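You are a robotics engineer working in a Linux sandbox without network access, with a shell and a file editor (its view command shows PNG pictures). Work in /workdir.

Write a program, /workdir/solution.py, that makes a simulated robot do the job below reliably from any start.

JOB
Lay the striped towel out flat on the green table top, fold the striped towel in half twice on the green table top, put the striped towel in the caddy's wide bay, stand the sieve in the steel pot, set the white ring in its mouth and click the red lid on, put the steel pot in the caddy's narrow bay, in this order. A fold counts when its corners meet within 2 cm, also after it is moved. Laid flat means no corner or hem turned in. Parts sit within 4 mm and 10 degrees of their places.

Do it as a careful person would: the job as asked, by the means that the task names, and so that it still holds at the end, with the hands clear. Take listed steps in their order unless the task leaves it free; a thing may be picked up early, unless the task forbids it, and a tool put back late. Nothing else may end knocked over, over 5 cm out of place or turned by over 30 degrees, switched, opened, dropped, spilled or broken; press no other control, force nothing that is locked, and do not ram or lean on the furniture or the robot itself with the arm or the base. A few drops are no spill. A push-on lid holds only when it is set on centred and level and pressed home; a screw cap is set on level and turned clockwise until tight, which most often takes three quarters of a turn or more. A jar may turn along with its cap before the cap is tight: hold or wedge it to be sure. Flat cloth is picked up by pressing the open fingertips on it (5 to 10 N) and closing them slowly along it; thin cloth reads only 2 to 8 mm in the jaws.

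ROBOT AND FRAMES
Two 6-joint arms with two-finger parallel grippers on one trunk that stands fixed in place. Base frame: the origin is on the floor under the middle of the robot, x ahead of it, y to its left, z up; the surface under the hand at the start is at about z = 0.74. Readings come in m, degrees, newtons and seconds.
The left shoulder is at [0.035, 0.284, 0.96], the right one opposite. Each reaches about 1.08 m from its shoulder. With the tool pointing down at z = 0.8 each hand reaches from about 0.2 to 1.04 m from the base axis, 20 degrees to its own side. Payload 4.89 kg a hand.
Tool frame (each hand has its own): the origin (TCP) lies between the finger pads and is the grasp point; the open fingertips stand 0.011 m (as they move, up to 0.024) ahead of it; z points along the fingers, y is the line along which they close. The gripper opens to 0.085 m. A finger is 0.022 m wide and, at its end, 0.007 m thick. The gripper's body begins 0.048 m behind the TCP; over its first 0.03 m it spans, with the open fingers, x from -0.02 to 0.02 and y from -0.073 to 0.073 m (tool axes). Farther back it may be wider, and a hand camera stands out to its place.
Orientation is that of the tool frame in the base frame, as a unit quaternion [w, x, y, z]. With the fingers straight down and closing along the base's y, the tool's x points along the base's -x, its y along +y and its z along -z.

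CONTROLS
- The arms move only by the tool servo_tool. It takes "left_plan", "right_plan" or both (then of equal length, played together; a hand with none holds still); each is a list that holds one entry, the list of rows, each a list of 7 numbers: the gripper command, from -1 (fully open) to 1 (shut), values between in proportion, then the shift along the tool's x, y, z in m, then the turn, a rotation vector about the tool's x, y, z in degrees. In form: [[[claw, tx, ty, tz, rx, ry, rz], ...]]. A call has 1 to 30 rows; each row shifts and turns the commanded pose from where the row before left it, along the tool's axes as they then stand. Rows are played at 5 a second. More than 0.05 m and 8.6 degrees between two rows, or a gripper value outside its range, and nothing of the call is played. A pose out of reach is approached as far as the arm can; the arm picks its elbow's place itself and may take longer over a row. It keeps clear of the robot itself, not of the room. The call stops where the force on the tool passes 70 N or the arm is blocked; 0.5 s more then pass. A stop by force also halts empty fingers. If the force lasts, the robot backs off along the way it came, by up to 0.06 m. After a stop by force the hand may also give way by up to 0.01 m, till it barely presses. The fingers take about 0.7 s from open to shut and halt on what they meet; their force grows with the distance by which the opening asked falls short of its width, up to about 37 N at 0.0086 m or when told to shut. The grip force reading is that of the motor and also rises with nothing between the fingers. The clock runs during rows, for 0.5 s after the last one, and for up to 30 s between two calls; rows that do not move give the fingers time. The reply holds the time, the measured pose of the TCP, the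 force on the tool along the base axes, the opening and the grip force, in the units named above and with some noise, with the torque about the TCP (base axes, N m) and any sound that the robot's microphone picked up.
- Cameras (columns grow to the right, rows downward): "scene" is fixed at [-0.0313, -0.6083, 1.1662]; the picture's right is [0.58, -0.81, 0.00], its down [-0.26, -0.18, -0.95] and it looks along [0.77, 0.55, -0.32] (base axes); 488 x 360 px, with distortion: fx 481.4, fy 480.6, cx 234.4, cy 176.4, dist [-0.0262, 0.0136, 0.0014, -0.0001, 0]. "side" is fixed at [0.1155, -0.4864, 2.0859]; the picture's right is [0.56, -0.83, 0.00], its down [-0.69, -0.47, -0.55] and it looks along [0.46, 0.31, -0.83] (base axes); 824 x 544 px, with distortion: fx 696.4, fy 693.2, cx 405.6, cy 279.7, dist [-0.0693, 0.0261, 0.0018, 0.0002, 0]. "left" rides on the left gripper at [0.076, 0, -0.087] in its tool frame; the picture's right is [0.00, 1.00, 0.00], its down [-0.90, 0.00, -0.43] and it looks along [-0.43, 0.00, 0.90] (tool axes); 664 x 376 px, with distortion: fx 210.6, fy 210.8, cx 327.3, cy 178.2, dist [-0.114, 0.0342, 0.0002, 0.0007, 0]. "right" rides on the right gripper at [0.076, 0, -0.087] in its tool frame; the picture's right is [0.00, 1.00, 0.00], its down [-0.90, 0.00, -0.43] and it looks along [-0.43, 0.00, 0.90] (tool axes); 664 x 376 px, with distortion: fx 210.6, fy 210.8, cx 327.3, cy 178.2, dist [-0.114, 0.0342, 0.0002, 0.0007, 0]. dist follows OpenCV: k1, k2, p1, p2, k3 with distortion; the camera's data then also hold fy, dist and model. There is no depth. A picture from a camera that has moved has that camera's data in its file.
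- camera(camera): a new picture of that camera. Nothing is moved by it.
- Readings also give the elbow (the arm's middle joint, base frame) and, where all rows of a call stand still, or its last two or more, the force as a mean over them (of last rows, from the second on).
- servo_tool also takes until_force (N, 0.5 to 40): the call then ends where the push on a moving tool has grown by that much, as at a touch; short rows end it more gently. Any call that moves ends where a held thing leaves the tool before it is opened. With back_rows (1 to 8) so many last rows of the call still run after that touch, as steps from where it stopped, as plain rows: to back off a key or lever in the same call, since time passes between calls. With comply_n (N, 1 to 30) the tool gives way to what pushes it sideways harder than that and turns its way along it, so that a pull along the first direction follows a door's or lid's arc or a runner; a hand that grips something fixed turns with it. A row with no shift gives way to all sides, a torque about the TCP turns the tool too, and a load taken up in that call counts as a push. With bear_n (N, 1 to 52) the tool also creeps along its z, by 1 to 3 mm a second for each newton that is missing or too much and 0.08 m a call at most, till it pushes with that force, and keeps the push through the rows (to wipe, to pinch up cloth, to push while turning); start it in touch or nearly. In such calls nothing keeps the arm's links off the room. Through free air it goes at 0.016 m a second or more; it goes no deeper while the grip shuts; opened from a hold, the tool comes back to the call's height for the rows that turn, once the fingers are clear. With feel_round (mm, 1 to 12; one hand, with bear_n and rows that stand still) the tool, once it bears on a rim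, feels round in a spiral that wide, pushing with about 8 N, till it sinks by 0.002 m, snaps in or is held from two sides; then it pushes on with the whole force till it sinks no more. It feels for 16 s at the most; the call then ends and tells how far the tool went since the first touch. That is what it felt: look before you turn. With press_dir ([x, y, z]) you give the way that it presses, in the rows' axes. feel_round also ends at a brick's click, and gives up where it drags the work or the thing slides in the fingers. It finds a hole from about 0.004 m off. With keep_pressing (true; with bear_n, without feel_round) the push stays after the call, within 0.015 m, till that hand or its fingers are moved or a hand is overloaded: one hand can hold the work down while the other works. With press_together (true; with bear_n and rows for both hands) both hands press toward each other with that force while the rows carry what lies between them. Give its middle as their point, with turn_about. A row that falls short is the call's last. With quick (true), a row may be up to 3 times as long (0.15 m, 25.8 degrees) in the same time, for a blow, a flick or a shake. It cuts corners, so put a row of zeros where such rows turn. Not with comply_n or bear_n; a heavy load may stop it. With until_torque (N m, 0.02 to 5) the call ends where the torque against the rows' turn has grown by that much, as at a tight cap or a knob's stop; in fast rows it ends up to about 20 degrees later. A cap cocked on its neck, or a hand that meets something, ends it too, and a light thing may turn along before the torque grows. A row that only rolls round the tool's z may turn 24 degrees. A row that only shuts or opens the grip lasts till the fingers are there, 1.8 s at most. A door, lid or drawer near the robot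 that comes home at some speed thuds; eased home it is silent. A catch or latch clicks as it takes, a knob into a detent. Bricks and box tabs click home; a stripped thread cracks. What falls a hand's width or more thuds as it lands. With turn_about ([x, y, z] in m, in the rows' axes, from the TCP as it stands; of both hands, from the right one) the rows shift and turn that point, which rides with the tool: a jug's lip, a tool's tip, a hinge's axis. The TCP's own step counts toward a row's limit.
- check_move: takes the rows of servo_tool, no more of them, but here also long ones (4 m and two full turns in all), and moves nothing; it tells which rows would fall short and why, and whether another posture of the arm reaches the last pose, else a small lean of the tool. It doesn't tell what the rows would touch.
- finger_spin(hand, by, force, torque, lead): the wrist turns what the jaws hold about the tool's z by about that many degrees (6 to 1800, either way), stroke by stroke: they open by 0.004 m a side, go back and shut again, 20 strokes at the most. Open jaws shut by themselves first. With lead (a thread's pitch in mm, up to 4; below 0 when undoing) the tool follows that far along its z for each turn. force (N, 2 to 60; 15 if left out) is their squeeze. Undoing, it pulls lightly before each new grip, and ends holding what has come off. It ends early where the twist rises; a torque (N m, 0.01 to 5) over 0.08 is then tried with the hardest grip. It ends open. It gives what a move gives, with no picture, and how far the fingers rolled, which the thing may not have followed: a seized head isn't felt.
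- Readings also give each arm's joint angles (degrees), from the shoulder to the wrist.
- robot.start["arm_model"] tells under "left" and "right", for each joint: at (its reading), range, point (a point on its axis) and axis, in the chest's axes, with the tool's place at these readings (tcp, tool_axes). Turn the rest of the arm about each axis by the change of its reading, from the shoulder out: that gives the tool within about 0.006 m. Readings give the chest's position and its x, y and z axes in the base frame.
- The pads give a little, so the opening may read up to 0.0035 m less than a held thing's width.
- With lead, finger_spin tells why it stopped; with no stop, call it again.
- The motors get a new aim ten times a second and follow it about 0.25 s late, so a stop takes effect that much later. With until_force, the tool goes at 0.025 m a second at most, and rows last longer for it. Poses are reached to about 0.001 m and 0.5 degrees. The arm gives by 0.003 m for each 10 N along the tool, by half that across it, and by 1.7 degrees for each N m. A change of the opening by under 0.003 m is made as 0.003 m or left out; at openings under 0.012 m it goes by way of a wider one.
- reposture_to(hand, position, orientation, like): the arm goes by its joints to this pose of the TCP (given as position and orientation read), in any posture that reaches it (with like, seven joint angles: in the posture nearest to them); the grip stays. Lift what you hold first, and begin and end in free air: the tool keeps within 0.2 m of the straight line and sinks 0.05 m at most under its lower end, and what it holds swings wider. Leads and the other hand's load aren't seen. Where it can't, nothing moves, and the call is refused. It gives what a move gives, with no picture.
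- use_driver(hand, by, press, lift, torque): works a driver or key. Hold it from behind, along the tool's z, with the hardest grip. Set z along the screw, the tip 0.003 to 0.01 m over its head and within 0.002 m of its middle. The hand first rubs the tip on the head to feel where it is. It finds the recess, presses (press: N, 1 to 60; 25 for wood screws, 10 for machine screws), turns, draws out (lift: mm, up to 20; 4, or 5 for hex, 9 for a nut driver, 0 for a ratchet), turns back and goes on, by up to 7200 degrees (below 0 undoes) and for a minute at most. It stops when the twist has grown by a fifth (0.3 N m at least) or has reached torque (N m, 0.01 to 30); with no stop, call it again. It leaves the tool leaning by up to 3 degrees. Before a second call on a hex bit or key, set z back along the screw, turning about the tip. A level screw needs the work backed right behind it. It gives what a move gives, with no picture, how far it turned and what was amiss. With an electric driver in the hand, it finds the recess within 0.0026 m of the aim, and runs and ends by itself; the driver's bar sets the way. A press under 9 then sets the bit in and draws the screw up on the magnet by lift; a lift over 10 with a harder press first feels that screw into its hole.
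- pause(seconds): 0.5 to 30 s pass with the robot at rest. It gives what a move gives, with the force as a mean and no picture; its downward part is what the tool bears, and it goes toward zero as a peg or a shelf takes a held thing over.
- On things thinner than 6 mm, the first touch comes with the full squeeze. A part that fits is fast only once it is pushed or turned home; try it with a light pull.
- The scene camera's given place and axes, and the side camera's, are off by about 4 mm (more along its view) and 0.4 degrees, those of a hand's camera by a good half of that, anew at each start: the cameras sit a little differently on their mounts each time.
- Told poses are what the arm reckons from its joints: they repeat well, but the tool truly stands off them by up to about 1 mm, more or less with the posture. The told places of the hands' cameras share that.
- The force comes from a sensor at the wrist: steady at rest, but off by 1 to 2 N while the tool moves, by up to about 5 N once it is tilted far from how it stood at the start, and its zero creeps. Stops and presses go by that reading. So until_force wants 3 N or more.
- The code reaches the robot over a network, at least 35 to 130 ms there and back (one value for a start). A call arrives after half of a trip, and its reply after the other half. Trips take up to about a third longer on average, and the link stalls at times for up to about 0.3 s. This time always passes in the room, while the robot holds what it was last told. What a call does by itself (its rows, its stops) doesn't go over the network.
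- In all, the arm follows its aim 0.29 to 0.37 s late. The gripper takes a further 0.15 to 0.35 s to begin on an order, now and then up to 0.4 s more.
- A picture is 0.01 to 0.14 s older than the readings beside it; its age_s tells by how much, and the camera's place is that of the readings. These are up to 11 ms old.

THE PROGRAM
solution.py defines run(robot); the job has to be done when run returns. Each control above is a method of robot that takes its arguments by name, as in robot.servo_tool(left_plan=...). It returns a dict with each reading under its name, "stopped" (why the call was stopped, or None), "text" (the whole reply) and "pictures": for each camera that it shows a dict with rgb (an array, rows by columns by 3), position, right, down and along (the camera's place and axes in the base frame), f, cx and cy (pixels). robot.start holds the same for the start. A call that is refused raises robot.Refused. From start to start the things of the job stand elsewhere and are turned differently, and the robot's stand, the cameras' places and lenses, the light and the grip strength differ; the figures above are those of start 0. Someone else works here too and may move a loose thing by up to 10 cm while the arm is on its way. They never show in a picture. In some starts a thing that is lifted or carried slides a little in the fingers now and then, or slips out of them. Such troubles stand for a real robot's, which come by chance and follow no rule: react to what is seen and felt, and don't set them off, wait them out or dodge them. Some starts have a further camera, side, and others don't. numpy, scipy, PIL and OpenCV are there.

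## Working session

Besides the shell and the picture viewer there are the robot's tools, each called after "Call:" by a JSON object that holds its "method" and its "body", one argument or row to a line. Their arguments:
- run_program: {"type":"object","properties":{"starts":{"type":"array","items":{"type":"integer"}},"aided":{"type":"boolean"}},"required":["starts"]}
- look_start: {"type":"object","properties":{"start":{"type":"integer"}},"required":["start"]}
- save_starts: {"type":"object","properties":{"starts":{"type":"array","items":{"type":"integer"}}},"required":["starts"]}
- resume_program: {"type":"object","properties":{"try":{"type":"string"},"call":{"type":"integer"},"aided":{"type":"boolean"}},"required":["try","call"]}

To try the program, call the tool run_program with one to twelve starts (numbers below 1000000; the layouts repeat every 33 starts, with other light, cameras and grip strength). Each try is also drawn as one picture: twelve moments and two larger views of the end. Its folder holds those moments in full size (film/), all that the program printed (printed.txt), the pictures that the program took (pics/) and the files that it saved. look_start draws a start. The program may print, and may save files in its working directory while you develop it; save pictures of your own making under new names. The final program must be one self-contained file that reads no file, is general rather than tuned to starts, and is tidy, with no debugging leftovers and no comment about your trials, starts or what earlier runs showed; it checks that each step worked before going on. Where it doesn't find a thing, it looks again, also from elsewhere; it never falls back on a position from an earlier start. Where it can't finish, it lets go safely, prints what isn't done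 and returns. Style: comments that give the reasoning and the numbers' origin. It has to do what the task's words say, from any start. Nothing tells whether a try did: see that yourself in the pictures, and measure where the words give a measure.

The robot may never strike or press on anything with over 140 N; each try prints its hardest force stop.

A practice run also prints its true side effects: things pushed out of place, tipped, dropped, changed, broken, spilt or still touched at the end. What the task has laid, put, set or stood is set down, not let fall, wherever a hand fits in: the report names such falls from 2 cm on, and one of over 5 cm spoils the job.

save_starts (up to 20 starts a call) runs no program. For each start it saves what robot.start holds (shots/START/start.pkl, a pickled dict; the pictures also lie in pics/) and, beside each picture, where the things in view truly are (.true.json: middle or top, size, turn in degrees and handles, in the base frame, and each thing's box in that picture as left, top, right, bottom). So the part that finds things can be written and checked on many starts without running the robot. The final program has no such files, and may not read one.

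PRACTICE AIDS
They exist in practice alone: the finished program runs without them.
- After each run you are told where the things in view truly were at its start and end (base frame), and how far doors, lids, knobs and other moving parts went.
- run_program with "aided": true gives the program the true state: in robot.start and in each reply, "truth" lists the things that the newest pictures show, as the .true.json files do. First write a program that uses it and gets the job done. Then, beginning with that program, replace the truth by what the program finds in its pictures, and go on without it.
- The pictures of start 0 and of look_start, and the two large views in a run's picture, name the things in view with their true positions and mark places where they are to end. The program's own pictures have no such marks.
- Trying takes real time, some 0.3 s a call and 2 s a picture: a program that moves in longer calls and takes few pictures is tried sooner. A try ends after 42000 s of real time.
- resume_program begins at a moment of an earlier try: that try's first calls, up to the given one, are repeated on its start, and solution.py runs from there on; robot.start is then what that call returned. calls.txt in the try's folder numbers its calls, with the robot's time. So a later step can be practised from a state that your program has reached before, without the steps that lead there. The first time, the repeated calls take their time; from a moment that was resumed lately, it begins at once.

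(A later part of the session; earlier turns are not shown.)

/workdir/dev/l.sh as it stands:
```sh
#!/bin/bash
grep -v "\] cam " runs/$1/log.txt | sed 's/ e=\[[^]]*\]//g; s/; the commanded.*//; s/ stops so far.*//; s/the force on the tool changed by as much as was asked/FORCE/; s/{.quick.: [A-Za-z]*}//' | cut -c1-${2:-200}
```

```bash
cd /workdir; for r in 025 027 033; do python3 dev/story.py $r | cut -c1-220; done; python3 dev/offs2.py 027 283 282;  python3 dev/offs2.py 025 203 212
```

```text
198 H p BLOCK f e 
     FLAT[46]@100 e F1[70][12, 28] T e FOLD2[96](20) TURNED2[104](18) e STOWED[125](12)True BLOCK BLOCK BLOCK BLOCK DONE@329
200 H p BLOCK 
     FLAT[28]@64 e F1[52][11, 4] T e FOLD2[80](21) TURNED2[88](21) e STOWED[109](24)False BLOCK FETCH H BLOCK H BLOCK p BLOCK f e 
     FLAT[185]@357 e F1[209][11, 6] T e FOLD2[235](5) TURNED2[243](6) e STOWED[264](18)False BLOCK FETCH H BLOCK H BLOCK p BLOCK H BLOCK f e 
     FLAT[356]@688 e F1[380][5, 6] T e FOLD2[408](9) TURNED2[416](9) e TROUBLE dev time limit@800
203 H p 
     FLAT[26]@66 e F1[50][8, 7] T e FOLD2[76](30) H BLOCK f e 
     FLAT[110]@203 e F1[134][5, 9] T e FOLD2[158](11) TURNED2[166](12) e STOWED[187](29)True BLOCK BLOCK BLOCK BLOCK BLOCK BLOCK DONE@440
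205 H REACH H BLOCK p f e 
     FLAT[57]@118 e F1[81][5, 4] T e FOLD2[105](17) TURNED2[113](16) e STOWED[136](18)True BLOCK BLOCK BLOCK BLOCK DONE@361
208 H H p BLOCK f e 
     FLAT[56]@120 e F1[80][12, 6] T e FOLD2[104](20) TURNED2[112](19) e STOWED[133](16)True BLOCK BLOCK BLOCK BLOCK DONE@368
211 (redo) H H p BLOCK 
     FLAT[38]@84 e F1[62][9, 6] T e FOLD2[88](17) TURNED2[96](18) e STOWED[117](25)False BLOCK FETCH H BLOCK p 
     FLAT[154]@300 e F1[178][5, 12] T e FOLD2[204](19) TURNED2[212](18) e STOWED[233](17)True BLOCK BLOCK BLOCK BLOCK DONE@529
212 H p p p 
     FLAT[46]@108 e F1[70][13, 12] T e FOLD2[98](23) H p BLOCK 
     FLAT[123]@240 e F1[147][2, 19] T e FOLD2[173](20) H p BLOCK f e 
     FLAT[217]@402 e F1[241][28, 9] T e FOLD2[267](49) TURNED2[275](51) e STOWED[296](52)True BLOCK BLOCK BLOCK BLOCK DONE@651
213 H p BLOCK f e 
     FLAT[46]@98 e F1[70][17, 9] T e FOLD2[96](20) TURNED2[104](18) e e e STOWED[165](17)False H BLOCK p p BLOCK f e 
     FLAT[219]@418 e F1[243][12, 5] T e FOLD2[267](17) H H H H BLOCK p BLOCK p p BLOCK H f e 
     FLAT[372]@736 e F1[396][6, 5] T e TROUBLE dev time limit@802
215 H p BLOCK f e 
     FLAT[48]@98 e F1[72][8, 11] T e FOLD2[98](12) TURNED2[106](12) e STOWED[127](18)False BLOCK FETCH H BLOCK p BLOCK p BLOCK f e 
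     FLAT[195]@379 e F1[219][30, 62] H p p BLOCK f e p H p 
     FLAT[295]@581 e F1[319][21, 21] T e FOLD2[345](22) TURNED2[353](22) e STOWED[374](31)False BLOCK FETCH H p slip p TROUBLE dev time limit@802
217 (redo) H BLOCK p BLOCK p BLOCK H p 
     FLAT[65]@160 e F1[89][7, 8] T e FOLD2[117](9) TURNED2[125](8) TURNED2[131](12) TURNED2[137](12) e STOWED[158](66)True BLOCK FETCH H BLOCK f e f e 
     FLAT[225]@448 e F1[249][9, 4] T e FOLD2[277](13) TURNED2[285](11) TURNED2[291](12) TURNED2[297](12) REACH e REACH REACH REACH REACH STOWED[314](14)False H H BLOCK H p BLOCK p BLOCK p BLOCK H BLOCK TROUBLE dev time l
218 (redo) H p BLOCK 
     FLAT[27]@66 e F1[51][3, 5] T e FOLD2[75](17) TURNED2[83](16) e STOWED[104](9)True BLOCK FETCH H BLOCK p slip H slip H H BLOCK p p BLOCK f e H H p BLOCK p BLOCK f e f e 
     FLAT[316]@703 e F1[340][4, 4] T e FOLD2[364](16) TURNED2[372](15) TROUBLE dev time limit@802
219 H BLOCK p BLOCK p f e 
     FLAT[58]@119 e F1[82][12, 9] T e FOLD2[106](16) TURNED2[114](15) e STOWED[137](18)False BLOCK FETCH H BLOCK p BLOCK 
     FLAT[172]@327 e F1[196][10, 6] T e FOLD2[220](12) TURNED2[228](9) e STOWED[249](13)True BLOCK BLOCK BLOCK BLOCK BLOCK DONE@567
16 H BLOCK p BLOCK p BLOCK f e 
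     FLAT[57]@123 e F1[82][4, 3] T e FOLD2[108](22) H BLOCK H p BLOCK f e 
     FLAT[169]@338 e F1[194][4, 3] T e FOLD2[220](9) TURNED2[226](9) e STOWED[247](9)True BLOCK BLOCK BLOCK BLOCK BLOCK DONE@597
22 H BLOCK p f e 
     FLAT[50]@103 e F1[75][2, 7] T e FOLD2[99](13) TURNED2[105](14) e STOWED[126](13)True BLOCK BLOCK BLOCK BLOCK DONE@333
264 H p BLOCK f e 
     FLAT[50]@101 e e F1[97][8, 5] T e FOLD2[121](19) TURNED2[127](20) e STOWED[148](18)True BLOCK BLOCK BLOCK BLOCK DONE@362
267 H BLOCK H p f e 
     FLAT[62]@141 e F1[87][10, 4] T e FOLD2[113](9) TURNED2[119](9) e STOWED[142](9)True BLOCK BLOCK BLOCK BLOCK DONE@362
268 H BLOCK p BLOCK p slip H BLOCK p f e f e 
     FLAT[104]@215 e F1[129][4, 4] T e FOLD2[153](8) TURNED2[159](7) e STOWED[180](9)True BLOCK BLOCK BLOCK BLOCK DONE@484
271 H p BLOCK f e 
     FLAT[46]@95 e F1[71][3, 4] T e FOLD2[95](8) TURNED2[101](7) e STOWED[122](6)True BLOCK BLOCK BLOCK BLOCK DONE@356
273 H p BLOCK f e 
     FLAT[46]@99 e F1[71][2, 5] T e FOLD2[95](7) TURNED2[101](8) e STOWED[122](10)True BLOCK BLOCK BLOCK BLOCK DONE@334
275 H p BLOCK f e 
     FLAT[48]@94 e F1[73][5, 6] T e FOLD2[99](17) TURNED2[105](12) e STOWED[126](11)True BLOCK BLOCK BLOCK BLOCK DONE@342
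277 H H p BLOCK f e 
     FLAT[65]@130 e F1[90][1, 10] H p p f e p H p p f e 
     FLAT[198]@400 e F1[223][7, 8] T e FOLD2[247](12) H BLOCK p p slip H BLOCK H BLOCK p BLOCK p BLOCK H p BLOCK p f e TROUBLE dev time limit@802
282 H BLOCK H BLOCK H p BLOCK p BLOCK f e 
     FLAT[89]@198 e F1[114][25, 8] T e FOLD2[142](24) TURNED2[148](24) e STOWED[169](26)True BLOCK BLOCK BLOCK BLOCK BLOCK DONE@435
283 H BLOCK p f e 
     FLAT[48]@100 e F1[73][4, 7] T e FOLD2[101](22) TURNED2[107](22) e STOWED[128](23)True BLOCK BLOCK BLOCK BLOCK DONE@315
285 H BLOCK H H p BLOCK f e 
     FLAT[78]@170 e F1[103][3, 5] T e FOLD2[127](8) TURNED2[133](8) e STOWED[154](9)True BLOCK BLOCK BLOCK BLOCK DONE@401
313 H BLOCK f e 
     FLAT[37]@69 e F1[62][5, 2] T e FOLD2[86](9) TURNED2[92](8) e STOWED[113](9)True BLOCK BLOCK BLOCK BLOCK DONE@292
314 H p BLOCK p BLOCK H p BLOCK p H p BLOCK f e 
     FLAT[117]@261 e F1[142][5, 4] T e FOLD2[168](6) TURNED2[174](7) e STOWED[195](6)True slip BLOCK BLOCK BLOCK BLOCK DONE@511
320 H p f e 
     FLAT[45]@96 e F1[70][7, 11] T e FOLD2[96](9) TURNED2[102](9) e STOWED[123](9)True BLOCK BLOCK BLOCK BLOCK DONE@345
321 H p BLOCK p BLOCK H slip H BLOCK p BLOCK f e slip H p BLOCK p BLOCK p BLOCK f e 
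     FLAT[157]@352 e F1[182][7, 20] T e FOLD2[208](12) TURNED2[214](12) e STOWED[235](6)True BLOCK BLOCK BLOCK BLOCK BLOCK DONE@605
322 H p f e f e 
     FLAT[67]@127 e F1[92][10, 17] T e FOLD2[120](19) TURNED2[126](19) e STOWED[147](24)True BLOCK BLOCK BLOCK BLOCK BLOCK DONE@402
323 H p BLOCK f e 
     FLAT[46]@100 e F1[71][1, 2] T e FOLD2[95](4) TURNED2[101](4) e STOWED[122](5)True BLOCK BLOCK BLOCK BLOCK DONE@348
324 H BLOCK p f e 
     FLAT[50]@100 e F1[75][8, 3] T e FOLD2[99](9) TURNED2[105](9) e STOWED[126](11)True BLOCK BLOCK BLOCK BLOCK DONE@344
325 H slip H p BLOCK p BLOCK H BLOCK p BLOCK p BLOCK H BLOCK p BLOCK f e 
     FLAT[128]@286 e F1[153][3, 6] T e FOLD2[179](8) TURNED2[185](8) e STOWED[206](10)True BLOCK BLOCK BLOCK BLOCK DONE@512
326 H p BLOCK p BLOCK f e 
     FLAT[56]@116 e F1[81][8, 2] T e FOLD2[107](8) TURNED2[113](7) e STOWED[134](12)True BLOCK BLOCK BLOCK BLOCK DONE@347
327 H BLOCK H p BLOCK p BLOCK H slip H REACH REACH REACH REACH REACH H REACH REACH REACH REACH REACH H REACH REACH REACH REACH REACH H REACH REACH REACH REACH REACH H REACH REACH REACH REACH REACH H REACH REACH REACH REA
328 H BLOCK f e p p BLOCK p BLOCK H p BLOCK H H H H BLOCK H p BLOCK f e 
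     FLAT[208]@464 e F1[233][11, 5] T e FOLD2[259](21) TURNED2[265](17) e STOWED[286](18)True BLOCK BLOCK BLOCK BLOCK BLOCK DONE@704
329 H BLOCK f e 
     FLAT[39]@74 e F1[64][9, 5] T e FOLD2[90](8) TURNED2[96](9) e STOWED[117](12)True BLOCK BLOCK BLOCK BLOCK DONE@301
282.0 
   FLAT[90] z [1, 1, 7, 3] sides [275, 414, 273, 406] 1 [.276, .2762, .4033, .4136] .0063 .0024
   F1[115] L [-3, 1, 7] R [-25, -2, 2] zb [1, 1] 1 [.1365, .1402, .4023, .4192] .0074 .0031
   FOLD2[143] [[-2, 2, 5], [-2, 23, 3], [-1, 0, 10]] z0 2 max 24  2 [.1347, .1426, .2013, .211] .0065 .0048
   TURNED2[149] [[-1, 2, 5], [3, 23, 3], [-1, 1, 11]] z0 2 max 24  
   STOWED[170] [[-1, 1, 7], [2, 23, 5], [-7, 1, 15]] z0 7 max 26 True 4 [.1345, .1386, .2005, .2047] .0098 .0084
283.0 
   FLAT[49] z [3, 1, 1, 1] sides [274, 413, 268, 400] 1 [.278, .278, .4121, .4168] .0064 -.001
   F1[74] L [-2, -3, 2] R [1, 1, 7] zb [3, 1] 1 [.1404, .1404, .4171, .4227] .0055 .0029
   FOLD2[102] [[-3, 1, 2], [-1, -3, 3], [-13, -3, 18]] z0 1 max 22  2 [.1405, .1419, .2069, .2108] .005 .005
   TURNED2[108] [[-3, 2, 2], [-2, -2, 3], [-13, 0, 18]] z0 1 max 22  
   STOWED[129] [[0, 1, 2], [0, -1, 3], [-14, -2, 18]] z0 6 max 23 True 4 [.1373, .1403, .2061, .2087] .007 .005
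203.0 
   FLAT[27] z [14, 4, 1, 14] sides [265, 415, 271, 391] 1 [.2663, .2829, .3992, .4206] .0082 .0013
   F1[51] L [2, -5, 5] R [-5, -6, 0] zb [1, 3] 1 [.14, .1417, .4077, .4203] .0092 .0002
   FOLD2[77] [[-6, -5, 2], [21, 8, 0], [12, 3, 0]] z0 1 max 30  2 [.1413, .1419, .2126, .2173] .0088 .0053
203.1 
   FLAT[111] z [2, 10, 1, 3] sides [275, 412, 276, 413] 1 [.278, .278, .4147, .4161] .0042 .001
   F1[135] L [-4, -3, 2] R [-2, 1, 9] zb [1, 3] 1 [.1372, .1407, .4133, .4243] .0072 .001
   FOLD2[159] [[-3, 3, 2], [8, 5, 0], [7, 3, 7]] z0 1 max 11  2 [.1378, .1422, .211, .2113] .0038 .0035
   TURNED2[167] [[-3, 4, 2], [9, 4, 1], [7, 2, 6]] z0 1 max 12  
   STOWED[188] [[-27, -9, 2], [-13, -11, 6], [-18, -14, 11]] z0 6 max 29 True 4 [.1338, .1367, .1929, .1976] .0099 .0157
212.0 
   FLAT[47] z [9, 2, 6, 19] sides [266, 416, 262, 406] 1 [.2741, .2767, .4079, .4165] .0056 .0013
   F1[71] L [2, -10, 7] R [-11, 6, -5] zb [1, 10] 1 [.1333, .1435, .4071, .4236] .0077 .0041
   FOLD2[99] [[-10, -5, 2], [2, 14, 6], [0, 2, 2]] z0 1 max 23  2 [.1337, .1456, .1998, .2193] .0188 .002
212.1 
   FLAT[124] z [4, 4, 4, 8] sides [276, 415, 274, 410] 1 [.2774, .2784, .4122, .4171] .0039 .0005
   F1[148] L [0, 1, 2] R [-13, 4, 13] zb [3, 1] 1 [.1365, .1417, .4065, .4236] .0096 .001
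   FOLD2[174] [[1, 0, 2], [11, 17, 2], [10, 3, 1]] z0 1 max 20  2 [.1339, .1418, .2043, .2183] .0183 .0043
212.2 
   FLAT[218] z [5, 9, 1, 1] sides [272, 416, 275, 411] 1 [.2762, .2775, .4115, .417] .0045 .001
   F1[242] L [0, -9, 2] R [-9, 16, 21] zb [1, 1] 1 [.138, .1382, .4115, .4224] .007 .005
   FOLD2[268] [[-8, -1, 2], [-41, 27, 3], [-1, 1, 14]] z0 1 max 49  2 [.1392, .1406, .2092, .2094] .0033 .0033
   TURNED2[276] [[-8, -1, 2], [-39, 32, 3], [-2, 0, 12]] z0 1 max 51  
   STOWED[297] [[-13, 0, 2], [-43, 29, 4], [-13, 4, 24]] z0 6 max 52 True 4 [.1354, .1412, .208, .2081] .0121 .0132
```

```bash
cd /workdir; bash dev/l.sh 033_start322 | cut -c1-230 | sed -n 1,150p | grep -v "^\[" 
```

```text
{'limit': 800}
   TRUE [[0.732, 0.126, 0.742], [0.803, 0.187, 0.741], [0.953, 0.232, 0.741], [0.885, 0.073, 0.741]] open 0.22 top 0.794 d01,23,03,12,02,13 [94, 173, 162, 157, 245, 140]
   TRUE [[0.732, 0.126, 0.742], [0.803, 0.187, 0.741], [0.953, 0.232, 0.741], [0.885, 0.073, 0.741]] open 0.22 top 0.794 d01,23,03,12,02,13 [94, 173, 162, 157, 245, 140]
survey 0.605 -0.128 0.472 [0.775, 0.137]
shape? 1 [0.1476, 0.2142, 0.2159, 0.252] 0.1119 0.1205
   cand [0.9415, 0.2379] 0.51 0.1955 0.4688 0.0 0.1739
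hang [0.9415, 0.2379] 0.5147
   TRUE [[0.707, 0.028, 0.746], [0.731, 0.127, 0.741], [0.745, 0.429, 0.872], [0.775, 0.264, 0.741]] open 0.33 top 0.891 d01,23,03,12,02,13 [102, 213, 246, 329, 422, 144]
trail [([0.707, 0.026], 1.0), ([0.706, 0.026], 0.0)] on_hem 0 (np.float64(62.940722413939), 0)
span 0.45 0.55
   TRUE [[0.904, -0.104, 0.741], [0.668, 0.036, 0.741], [0.873, 0.391, 0.741], [0.722, 0.199, 0.741]] open 0.65 top 0.756 d01,23,03,12,02,13 [274, 244, 353, 410, 496, 172]
   TRUE [[0.904, -0.104, 0.741], [0.668, 0.036, 0.741], [0.873, 0.391, 0.741], [0.722, 0.199, 0.741]] open 0.65 top 0.756 d01,23,03,12,02,13 [274, 244, 353, 410, 496, 172]
shape? 1 [0.2164, 0.2927, 0.4284, 0.4289] 0.1042 0.0012
   cand [0.8799, 0.394] 1.0 0.4208 1.0 0.25 0.2064
   cand [0.6669, 0.0311] 0.81 0.4208 1.0 0.2763 1.0
   cand [0.9058, -0.11] 0.78 0.1893 0.75 0.0 1.0
hem True [([0.88, 0.394], 1.0), ([0.667, 0.031], 0.81)] [(60, 0), (60, 0)]
   TRUE [[0.629, -0.056, 0.751], [0.852, -0.066, 0.743], [0.892, 0.342, 0.753], [0.685, 0.352, 0.741]] open 0.84 top 0.757 d01,23,03,12,02,13 [223, 208, 412, 410, 477, 450]
shape? 1 [0.2312, 0.254, 0.4045, 0.4194] 0.01 0.0019
   cand [0.6272, -0.0629] 1.0 0.4211 1.0 0.3158 1.0
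   cand [0.686, 0.354] 1.0 0.4211 1.0 0.3026 0.7472
   cand [0.875, -0.0767] 0.94 0.4231 1.0 0.1711 1.0
   cand [0.9178, 0.3442] 0.57 0.4231 1.0 0.2105 0.087
hem faces [0.686, 0.354] [0.6272, -0.0629]
   TRUE [[0.629, -0.056, 0.751], [0.852, -0.066, 0.743], [0.892, 0.342, 0.753], [0.685, 0.352, 0.741]] open 0.84 top 0.757 d01,23,03,12,02,13 [223, 208, 412, 410, 477, 450]
mount left [-0.0004, -0.0031]
   TRUE [[0.629, -0.056, 0.751], [0.852, -0.066, 0.743], [0.892, 0.342, 0.753], [0.685, 0.352, 0.741]] open 0.84 top 0.757 d01,23,03,12,02,13 [223, 208, 412, 410, 477, 450]
mount right [0.0006, -0.0039]
   corner [0.6832, 0.3551] vs guess [-3.0, 1.0] vs true [-2.0, 3.0] bare 0.7222
   corner [0.6247, -0.0569] vs guess [-3.0, 6.0] vs true [-4.0, -1.0] bare 0.7222
edge [np.float64(0.6015), np.float64(0.6020000000000001)] [[0.5965, 0.3392], [0.597, -0.0411]] -0.0
   lean left 60
   lean right 88
   TRUE [[0.592, -0.058, 0.754], [0.807, -0.051, 0.743], [0.801, 0.365, 0.754], [0.584, 0.348, 0.751]] open 0.86 top 0.759 d01,23,03,12,02,13 [215, 218, 406, 416, 472, 457]
   TRUE [[0.592, -0.058, 0.754], [0.807, -0.051, 0.743], [0.801, 0.365, 0.754], [0.584, 0.348, 0.751]] open 0.86 top 0.759 d01,23,03,12,02,13 [215, 218, 406, 416, 472, 457]
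   TRUE [[0.587, -0.06, 0.74], [0.804, -0.05, 0.743], [0.793, 0.366, 0.752], [0.578, 0.343, 0.754]] open 0.86 top 0.758 d01,23,03,12,02,13 [217, 216, 403, 416, 473, 453]
   TRUE [[0.587, -0.06, 0.74], [0.804, -0.05, 0.743], [0.793, 0.366, 0.752], [0.578, 0.343, 0.754]] open 0.86 top 0.758 d01,23,03,12,02,13 [217, 216, 403, 416, 473, 453]
   TRUE [[0.903, -0.072, 0.741], [0.627, -0.059, 0.741], [0.647, 0.358, 0.741], [0.921, 0.336, 0.741]] open 1.0 top 0.749 d01,23,03,12,02,13 [276, 275, 408, 417, 500, 492]
shape? 1 [0.2814, 0.2814, 0.4165, 0.4247] 0.0044 0.0029
   cand [0.905, -0.077] 1.0 0.4153 1.0 0.2632 1.0
   cand [0.922, 0.338] 1.0 0.4153 1.0 0.2895 1.0
   cand [0.6485, 0.3594] 1.0 0.4233 1.0 0.2895 1.0
   cand [0.6253, -0.0633] 0.92 0.4233 1.0 0.3026 0.9881
hem faces [0.6485, 0.3594] [0.6253, -0.0633]
   TRUE [[0.903, -0.072, 0.741], [0.627, -0.059, 0.741], [0.647, 0.358, 0.741], [0.921, 0.336, 0.741]] open 1.0 top 0.749 d01,23,03,12,02,13 [276, 275, 408, 417, 500, 492]
   TRUE [[0.903, -0.072, 0.741], [0.627, -0.059, 0.741], [0.647, 0.358, 0.741], [0.921, 0.336, 0.741]] open 1.0 top 0.749 d01,23,03,12,02,13 [276, 275, 408, 417, 500, 492]
   corner [0.6457, 0.3603] vs guess [-3.0, 1.0] vs true [-1.0, 2.0] bare 0.7778
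   corner [0.6237, -0.0633] vs guess [-2.0, 0.0] vs true [-3.0, -4.0] bare 0.75
edge [np.float64(0.60225), np.float64(0.60175)] [[0.5972, 0.3426], [0.5968, -0.0456]] 0.0
   lean left 60
   lean right 88
   TRUE [[0.863, -0.062, 0.741], [0.598, -0.056, 0.739], [0.596, 0.358, 0.744], [0.862, 0.353, 0.741]] open 0.97 top 0.758 d01,23,03,12,02,13 [265, 266, 415, 414, 498, 487]
   TRUE [[0.863, -0.062, 0.741], [0.598, -0.056, 0.739], [0.596, 0.358, 0.744], [0.862, 0.353, 0.741]] open 0.97 top 0.758 d01,23,03,12,02,13 [265, 266, 415, 414, 498, 487]
   TRUE [[0.861, -0.063, 0.741], [0.585, -0.052, 0.74], [0.598, 0.358, 0.724], [0.862, 0.353, 0.741]] open 0.98 top 0.75 d01,23,03,12,02,13 [276, 265, 416, 411, 497, 491]
   TRUE [[0.861, -0.063, 0.741], [0.585, -0.052, 0.74], [0.598, 0.358, 0.724], [0.862, 0.353, 0.741]] open 0.98 top 0.75 d01,23,03,12,02,13 [276, 265, 416, 411, 497, 491]
   TRUE [[0.905, -0.062, 0.741], [0.627, -0.057, 0.741], [0.631, 0.36, 0.741], [0.906, 0.353, 0.741]] open 0.99 top 0.747 d01,23,03,12,02,13 [278, 275, 415, 417, 503, 496]
shape? 1 [0.2814, 0.2817, 0.4221, 0.424] 0.0034 0.0029
FLAT
   TRUE [[0.905, -0.062, 0.741], [0.627, -0.057, 0.741], [0.631, 0.36, 0.741], [0.906, 0.353, 0.741]] open 0.99 top 0.747 d01,23,03,12,02,13 [278, 275, 415, 417, 503, 496]
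   TRUE [[0.905, -0.062, 0.741], [0.627, -0.057, 0.741], [0.631, 0.36, 0.741], [0.906, 0.353, 0.741]] open 0.99 top 0.747 d01,23,03,12,02,13 [278, 275, 415, 417, 503, 496]
   corner [0.6281, 0.3623] vs guess [1.0, 0.0] vs true [-3.0, 2.0] bare 0.75
   corner [0.6256, -0.0608] vs guess [2.0, 1.0] vs true [-1.0, -4.0] bare 0.7222
edge [np.float64(0.6024999999999999), np.float64(0.602)] [[0.5975, 0.3443], [0.597, -0.0428]] -0.0
   lean left 60
   lean right 88
   TRUE [[0.86, -0.06, 0.741], [0.583, -0.055, 0.742], [0.591, 0.359, 0.748], [0.86, 0.354, 0.741]] open 0.99 top 0.759 d01,23,03,12,02,13 [277, 269, 414, 414, 498, 494]
   TRUE [[0.86, -0.06, 0.741], [0.583, -0.055, 0.742], [0.591, 0.359, 0.748], [0.86, 0.354, 0.741]] open 0.99 top 0.759 d01,23,03,12,02,13 [277, 269, 414, 414, 498, 494]
   TRUE [[0.859, -0.058, 0.741], [0.582, -0.049, 0.74], [0.607, 0.357, 0.74], [0.851, 0.358, 0.741]] open 0.97 top 0.75 d01,23,03,12,02,13 [277, 244, 416, 407, 486, 488]
   TRUE [[0.859, -0.058, 0.741], [0.582, -0.049, 0.74], [0.607, 0.357, 0.74], [0.851, 0.358, 0.741]] open 0.97 top 0.75 d01,23,03,12,02,13 [277, 244, 416, 407, 486, 488]
   TRUE [[0.781, -0.05, 0.741], [0.722, -0.048, 0.811], [0.71, 0.356, 0.79], [0.771, 0.36, 0.741]] open 0.51 top 0.811 d01,23,03,12,02,13 [92, 78, 410, 405, 415, 417]
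   corner [0.773, 0.3622] vs guess [-0.0, -0.0] vs true [2.0, 2.0] bare 0.7222
release left [0.754, 0.3472] -30.0
   TRUE [[0.781, -0.05, 0.741], [0.722, -0.048, 0.811], [0.71, 0.357, 0.79], [0.771, 0.36, 0.741]] open 0.51 top 0.811 d01,23,03,12,02,13 [92, 78, 410, 406, 416, 417]
   corner [0.7869, -0.0541] vs guess [14.0, 7.0] vs true [6.0, -4.0] bare 0.75
release right [0.7719, -0.0391] -23.0
   TRUE [[0.782, -0.051, 0.741], [0.777, -0.044, 0.768], [0.748, 0.36, 0.747], [0.771, 0.36, 0.741]] open 0.49 top 0.768 d01,23,03,12,02,13 [28, 24, 411, 406, 412, 405]
   TRUE [[0.782, -0.051, 0.741], [0.777, -0.044, 0.768], [0.748, 0.36, 0.747], [0.771, 0.36, 0.741]] open 0.49 top 0.768 d01,23,03,12,02,13 [28, 24, 411, 406, 412, 405]
   TRUE [[0.782, -0.052, 0.741], [0.784, -0.046, 0.749], [0.756, 0.362, 0.76], [0.771, 0.36, 0.741]] open 0.51 top 0.76 d01,23,03,12,02,13 [10, 24, 412, 409, 415, 406]
   TRUE [[0.782, -0.052, 0.741], [0.784, -0.046, 0.749], [0.756, 0.362, 0.76], [0.771, 0.36, 0.741]] open 0.51 top 0.76 d01,23,03,12,02,13 [10, 24, 412, 409, 415, 406]
   TRUE [[0.782, -0.052, 0.741], [0.784, -0.046, 0.749], [0.766, 0.362, 0.757], [0.771, 0.36, 0.741]] open 0.51 top 0.759 d01,23,03,12,02,13 [10, 17, 412, 408, 415, 406]
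shape? 1 [0.1418, 0.1425, 0.4209, 0.4241] 0.0075 0.005
FOLD1
shape? 2 [0.1418, 0.1425, 0.4209, 0.4241] 0.0075 0.005
   TRUE [[0.636, 0.095, 0.741], [0.642, 0.093, 0.749], [1.046, 0.157, 0.757], [1.045, 0.152, 0.741]] open 0.52 top 0.759 d01,23,03,12,02,13 [10, 17, 413, 409, 415, 407]
```

```bash
cd /workdir; bash dev/l.sh 033_start314 | sed -n '/STOWED/,$p' | cut -c1-250 | head -90; cat dev/r1.py; grep -n "FOLD2" -B8 runs/033_start322/log.txt | cut -c1-150; grep -n "FOLD2" -B8 runs/027_start283/log.txt | cut -c1-150;  grep -n "FOLD2" -B8 runs/033_start328/log.txt | cut -c1-150; grep survey runs/033_start32[28]/log.txt runs/027_start283/log.txt
```

```text
STOWED True
[197] t=386.6 +1.3 2 rows  | r [0.877, -0.2488, 1.0306] F=[0.2, 0.1, -0.2] w=0.0851
   TRUE [[0.806, -0.139, 0.748], [0.804, -0.14, 0.746], [0.808, -0.139, 0.751], [0.805, -0.14, 0.749]] open 0.26 top 0.766 d01,23,03,12,02,13 [3, 4, 2, 6, 4, 3]
caddy 0.004
caddy [0.902, -0.248] [-0.0, -1.0] [0.0, 0.0, 0.6078000068664551, 0.0]
[199] t=388.0 +1.4 3 rows  | r [0.7553, -0.2202, 0.9717] F=[0.4, -0.2, 0.0] w=0.0851
   TRUE [[0.806, -0.139, 0.748], [0.804, -0.14, 0.746], [0.808, -0.139, 0.751], [0.805, -0.14, 0.749]] open 0.26 top 0.766 d01,23,03,12,02,13 [3, 4, 2, 6, 4, 3]
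[201] t=390.5 +2.5 6 rows  | r [0.7192, -0.2331, 0.8871] F=[0.0, -0.1, 0.6] w=0.0851
   TRUE [[0.806, -0.139, 0.748], [0.804, -0.14, 0.746], [0.808, -0.139, 0.751], [0.805, -0.14, 0.749]] open 0.26 top 0.766 d01,23,03,12,02,13 [3, 4, 2, 6, 4, 3]
centre pot [0.723, -0.1575] 0.024 1.0 0.0001
   PART pot err mm [0.0, 0.5]
[203] t=393.6 +3.1 11 rows  | r [0.7218, -0.0815, 0.8874] F=[0.4, -0.3, 0.3] w=0.0851
   TRUE [[0.806, -0.139, 0.748], [0.804, -0.14, 0.746], [0.808, -0.139, 0.751], [0.805, -0.14, 0.749]] open 0.26 top 0.766 d01,23,03,12,02,13 [3, 4, 2, 6, 4, 3]
centre pot [0.7208, -0.1578] 0.024 0.9889 0.0001
   PART pot err mm [-2.2, 0.2]
bias [0.0002, 0.0011]
[205] t=395.1 +1.5 3 rows  | r [0.679, -0.2135, 0.8374] F=[0.0, -0.1, -0.2] w=0.0851
   TRUE [[0.806, -0.139, 0.748], [0.804, -0.14, 0.746], [0.808, -0.139, 0.751], [0.805, -0.14, 0.749]] open 0.26 top 0.766 d01,23,03,12,02,13 [3, 4, 2, 6, 4, 3]
centre sieve [0.6794, -0.2906] 0.0196 1.0 0.0001
   PART sieve err mm [-0.5, 0.5]
[207] t=397.4 +2.3 5 rows  | r [0.679, -0.291, 0.8183] F=[0.2, -0.3, 0.5] w=0.0276
[208] t=398.2 +0.8 1 rows  | r [0.6799, -0.29, 0.8194] F=[0.2, -0.2, 0.4] w=0.0276
[209] t=399.4 +1.2 1 rows {'until_force': 4} | r [0.6801, -0.2899, 0.8065] F=[-0.1, 0.5, 0.5] w=0.0276
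[210] t=401.3 +1.9 3 rows  | r [0.6801, -0.2899, 0.8065] F=[-0.2, 0.4, 0.6] w=0.0119
[211] t=402.5 +1.2 8 rows  | r [0.6929, -0.2266, 0.8817] F=[0.1, -0.4, 0.9] w=0.0 !! stopped in row 4 (right hand): the held thing left the tool
   TRUE [[0.806, -0.139, 0.748], [0.804, -0.14, 0.746], [0.808, -0.139, 0.751], [0.805, -0.14, 0.749]] open 0.26 top 0.766 d01,23,03,12,02,13 [3, 4, 2, 6, 4, 3]
[213] t=406.0 +3.5 13 rows  | r [0.7556, -0.219, 0.9726] F=[0.6, -0.1, -0.1] w=0.0
   TRUE [[0.806, -0.139, 0.748], [0.804, -0.14, 0.746], [0.808, -0.139, 0.751], [0.805, -0.14, 0.749]] open 0.26 top 0.766 d01,23,03,12,02,13 [3, 4, 2, 6, 4, 3]
[215] t=409.9 +3.9 13 rows  | r [0.7215, -0.0803, 0.8886] F=[0.3, -0.6, 0.2] w=0.0
   TRUE [[0.806, -0.139, 0.748], [0.804, -0.14, 0.746], [0.808, -0.139, 0.751], [0.805, -0.14, 0.749]] open 0.26 top 0.766 d01,23,03,12,02,13 [3, 4, 2, 6, 4, 3]
centre pot [0.7205, -0.1576] 0.024 1.0 0.0001
   PART pot err mm [-1.3, 0.6]
[217] t=411.3 +1.4 1 rows  | r [0.7215, -0.0804, 0.8886] F=[0.2, -0.5, 0.2] w=0.0168
[218] t=412.6 +1.3 3 rows  | r [0.7211, -0.0804, 0.9185] F=[0.1, -0.3, 0.0] w=0.0168
[219] t=413.8 +1.2 3 rows  | r [0.6791, -0.2126, 0.8384] F=[-0.1, 0.1, 0.0] w=0.0168
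   TRUE [[0.806, -0.139, 0.748], [0.804, -0.14, 0.746], [0.808, -0.139, 0.751], [0.805, -0.14, 0.749]] open 0.26 top 0.766 d01,23,03,12,02,13 [3, 4, 2, 6, 4, 3]
centre sieve [0.6783, -0.2912] 0.0196 1.0 0.0001
   PART sieve err mm [-1.6, 0.9]
[221] t=416.3 +2.5 5 rows  | r [0.6793, -0.2905, 0.8193] F=[0.2, -0.2, 0.2] w=0.028
[222] t=417.5 +1.2 1 rows {'until_force': 4} | r [0.6794, -0.2907, 0.8062] F=[0.2, 0.2, 0.1] w=0.028
[223] t=419.4 +1.9 3 rows  | r [0.6794, -0.2907, 0.8062] F=[0.0, 0.2, -0.0] w=0.0115
[224] t=421.8 +2.4 8 rows  | r [0.7221, -0.0806, 0.889] F=[0.2, -0.1, -0.2] w=0.0115
   TRUE [[0.806, -0.139, 0.748], [0.804, -0.14, 0.746], [0.808, -0.139, 0.751], [0.805, -0.14, 0.749]] open 0.26 top 0.766 d01,23,03,12,02,13 [3, 4, 2, 6, 4, 3]
centre pot [0.7208, -0.1575] 0.024 0.9667 0.0001
   PART pot err mm [-1.1, 0.7]
[226] t=423.7 +1.9 5 rows  | r [0.7224, -0.1566, 0.8665] F=[0.4, -0.1, 0.1] w=0.0115
[227] t=426.3 +2.6 2 rows {'until_force': 4} | r [0.7227, -0.1564, 0.8162] F=[0.0, 0.0, 0.6] w=0.0115
gap sieve 0.006
[228] t=427.6 +1.3 1 rows  | r [0.7228, -0.1564, 0.8162] F=[-0.1, -0.0, 0.5] w=0.0164
[229] t=428.8 +1.2 3 rows  | r [0.7222, -0.1567, 0.8497] F=[0.3, 0.0, -0.3] w=0.0164
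[230] t=430.2 +1.4 3 rows  | r [0.7219, -0.0805, 0.8886] F=[-0.2, 0.1, 0.3] w=0.0164
   TRUE [[0.806, -0.139, 0.748], [0.804, -0.14, 0.746], [0.808, -0.139, 0.751], [0.805, -0.14, 0.749]] open 0.26 top 0.766 d01,23,03,12,02,13 [3, 4, 2, 6, 4, 3]
centre pot [0.7206, -0.1575] 0.0242 0.9444 0.0001
   PART pot err mm [-1.3, 0.6]
knob 0.944
   TRUE [[0.806, -0.139, 0.748], [0.804, -0.14, 0.746], [0.808, -0.139, 0.751], [0.805, -0.14, 0.749]] open 0.26 top 0.766 d01,23,03,12,02,13 [3, 4, 2, 6, 4, 3]
   TRUE sieve [0.723, -0.158, 0.768] 0 [0.744, 0.793]
   TRUE ring [0.635, -0.145, 0.747] 0 [0.74, 0.754]
   TRUE lid [0.664, -0.364, 0.75] 0 [0.74, 0.761]
   TRUE pot [0.723, -0.158, 0.768] 0 [0.74, 0.796]
[233] t=431.8 +1.6 3 rows  | r [0.633, -0.0678, 0.8467] F=[0.4, -0.4, 0.0] w=0.0164
   TRUE [[0.806, -0.139, 0.748], [0.804, -0.14, 0.746], [0.808, -0.139, 0.751], [0.805, -0.14, 0.749]] open 0.26 top 0.766 d01,23,03,12,02,13 [3, 4, 2, 6, 4, 3]
centre ring [0.6327, -0.1446] 0.0244 0.8667 0.0001
   PART ring err mm [-1.1, 0.6]
[235] t=435.3 +3.5 11 rows  | r [0.6341, -0.1441, 0.7822] F=[0.0, -0.3, -0.2] w=0.0644
[236] t=436.5 +1.2 1 rows {'until_force': 4} | r [0.6343, -0.1444, 0.7686] F=[0.1, 0.0, 0.5] w=0.0644
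[237] t=438.9 +2.4 3 rows  | r [0.6343, -0.1444, 0.7688] F=[0.1, 0.0, 0.6] w=0.0469
[238] t=441.3 +2.4 8 rows  | r [0.7877, -0.1188, 0.8888] F=[0.3, 0.1, 0.1] w=0.0469
   TRUE [[0.806, -0.139, 0.748], [0.804, -0.14, 0.746], [0.808, -0.139, 0.751], [0.805, -0.14, 0.749]] open 0.26 top 0.766 d01,23,03,12,02,13 [3, 4, 2, 6, 4, 3]
centre pot [0.7214, -0.1564] 0.0241 0.9889 0.0001
   PART pot err mm [-0.9, 0.7]
[240] t=443.2 +1.9 5 rows  | r [0.7226, -0.1565, 0.8294] F=[0.4, -0.5, -0.1] w=0.0469
[241] t=444.4 +1.2 1 rows {'until_force': 4} | r [0.7225, -0.1563, 0.8246] F=[-0.2, -0.1, 1.5] w=0.0469 !! stopped in row 1 (right hand): FORCE
gap ring 0.0058
[242] t=448.7 +4.3 5 rows {'bear_n': 8, 'feel_round': 3} | r [0.7226, -0.158, 0.8186] F=[-0.8, -0.3, 7.0] w=0.0469 !! stopped in row 5 (right hand): it sank and bears again, or is held from two sides
gap felt ring -0.0002
[243] t=450.2 +1.5 1 rows  | r [0.7226, -0.158, 0.8186] F=[0.2, -0.4, 0.3] w=0.0609
[244] t=451.4 +1.2 3 rows  | r [0.7225, -0.1581, 0.8522] F=[0.6, 0.0, -0.2] w=0.0609
[245] t=452.7 +1.3 3 rows  | r [0.7879, -0.1192, 0.8997] F=[0.1, 0.2, -0.2] w=0.0609
   TRUE [[0.806, -0.139, 0.748], [0.804, -0.14, 0.746], [0.808, -0.139, 0.751], [0.805, -0.14, 0.749]] open 0.26 top 0.766 d01,23,03,12,02,13 [3, 4, 2, 6, 4, 3]
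centre ring [0.7213, -0.1562] 0.0244 1.0 0.0001
   PART ring err mm [-1.0, 0.9]
[247] t=455.0 +2.3 7 rows  | r [0.7223, -0.157, 0.8418] F=[0.1, 0.2, 0.8] w=0.0315
[248] t=456.5 +1.5 1 rows {'until_force': 4} | r [0.7225, -0.1572, 0.8277] F=[0.1, -0.2, 1.1] w=0.0315 !! stopped in row 1 (right hand): FORCE
[249] t=458.4 +1.9 6 rows {'bear_n': 8} | r [0.7227, -0.1572, 0.8277] F=[-1.1, -0.9, 6.9] w=0.0315
[250] t=459.2 +0.8 1 rows  | r [0.7226, -0.1571, 0.8277] F=[-0.4, -0.4, 3.0] w=0.0315
proud ring 0.0005
[251] t=460.1 +0.9 1 rows  | r [0.7212, -0.1566, 0.8658] F=[0.4, 0.0, 0.1] w=0.0315
   TRUE [[0.806, -0.139, 0.748], [0.804, -0.14, 0.746], [0.808, -0.139, 0.751], [0.805, -0.14, 0.749]] open 0.26 top 0.766 d01,23,03,12,02,13 [3, 4, 2, 6, 4, 3]
   TRUE sieve [0.723, -0.158, 0.768] 0 [0.744, 0.793]
def run(robot):
    VAR.update(variant())
    arms = Arms(robot)
    pot = PotJob(arms)
    towel = TowelJob(arms, pot.find_caddy)
    towel.front, towel.right, towel.left = VAR['survey']
    t = towel.look(np.array([towel.front + 0.22, 0.19]), 1.13, 2)
    log('TURNED')
    t = towel.fold(t, [Hold("left", 1, VAR['inset'])], 2, beyond=0.002)
    log('FOLD2', t.shaped(4))
215-   TRUE [[0.846, 0.124, 0.774], [0.858, 0.125, 0.759], [0.867, 0.126, 0.751], [0.865, 0.126, 0.741]] open 0.26 top 0.774 d01,23,03,12,02,13 [19, 1
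216-[118] t=203.7 +3.0 8 rows  | l [0.8793, 0.1618, 0.8327] e=[-2.2, 0.5, 0.2] F=[-0.9, 0.3, -0.5] w=0.0203
217-[119] cam left
218-   TRUE [[0.861, 0.128, 0.759], [0.861, 0.122, 0.743], [0.867, 0.125, 0.743], [0.865, 0.126, 0.741]] open 0.26 top 0.759 d01,23,03,12,02,13 [17, 3
219-[120] t=206.2 +2.5 8 rows {'quick': True} | l [0.7364, 0.1911, 0.9792] e=[-1.8, 0.5, -0.8] F=[0.6, 0.1, 0.3] w=0.0851 | r [0.6202, -0.2497, 1.0183
220-[121] cam left
221-   TRUE [[0.861, 0.128, 0.759], [0.861, 0.122, 0.743], [0.867, 0.125, 0.743], [0.865, 0.126, 0.741]] open 0.26 top 0.759 d01,23,03,12,02,13 [17, 3
222-shape? 2 [0.1395, 0.1418, 0.2095, 0.2133] 0.0043 0.0054
223:FOLD2
175-   TRUE [[0.909, 0.126, 0.743], [0.906, 0.127, 0.744], [0.901, 0.122, 0.763], [0.877, 0.122, 0.771]] open 0.26 top 0.775 d01,23,03,12,02,13 [3, 25
176-[99] t=169.6 +2.7 8 rows  | l [0.9154, 0.1828, 0.8319] e=[-1.6, -0.7, -1.3] F=[0.5, 1.3, -0.7] w=0.0196
177-[100] cam left
178-   TRUE [[0.909, 0.126, 0.741], [0.906, 0.127, 0.743], [0.908, 0.123, 0.744], [0.896, 0.123, 0.759]] open 0.27 top 0.759 d01,23,03,12,02,13 [4, 19
179-[101] t=171.9 +2.3 8 rows {'quick': True} | l [0.7867, 0.195, 0.9795] e=[-1.8, 0.3, -0.5] F=[-0.2, 1.2, -0.2] w=0.0851 | r [0.6197, -0.2492, 1.018
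180-[102] cam left
181-   TRUE [[0.909, 0.126, 0.741], [0.906, 0.127, 0.743], [0.908, 0.123, 0.744], [0.896, 0.123, 0.759]] open 0.27 top 0.759 d01,23,03,12,02,13 [4, 19
182-shape? 2 [0.1405, 0.1419, 0.2069, 0.2108] 0.005 0.005
183:FOLD2
421-   TRUE [[0.86, 0.125, 0.752], [0.863, 0.129, 0.741], [0.847, 0.12, 0.772], [0.847, 0.124, 0.766]] open 0.26 top 0.772 d01,23,03,12,02,13 [12, 7, 
422-[257] t=535.6 +3.0 8 rows  | l [0.8747, 0.1669, 0.8313] e=[-1.7, -0.8, -1.1] F=[-0.7, 0.6, 0.9] w=0.0195
423-[258] cam left
424-   TRUE [[0.86, 0.126, 0.752], [0.863, 0.128, 0.741], [0.856, 0.121, 0.759], [0.857, 0.126, 0.757]] open 0.26 top 0.759 d01,23,03,12,02,13 [12, 5,
425-[259] t=538.0 +2.4 8 rows {'quick': True} | l [0.7387, 0.1914, 0.9794] e=[-1.0, -0.9, -0.6] F=[0.5, 0.2, 0.2] w=0.0851 | r [0.6184, -0.2487, 1.019
426-[260] cam left
427-   TRUE [[0.86, 0.126, 0.752], [0.863, 0.128, 0.741], [0.856, 0.121, 0.759], [0.857, 0.126, 0.757]] open 0.26 top 0.759 d01,23,03,12,02,13 [12, 5,
428-shape? 2 [0.1388, 0.1402, 0.2068, 0.2097] 0.0036 0.0052
429:FOLD2
runs/033_start322/log.txt:survey 0.605 -0.128 0.472 [0.775, 0.137]
runs/033_start328/log.txt:survey 0.607 -0.122 0.47 [0.777, 0.143]
runs/027_start283/log.txt:survey 0.657 -0.12 0.474 [0.827, 0.145]
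```

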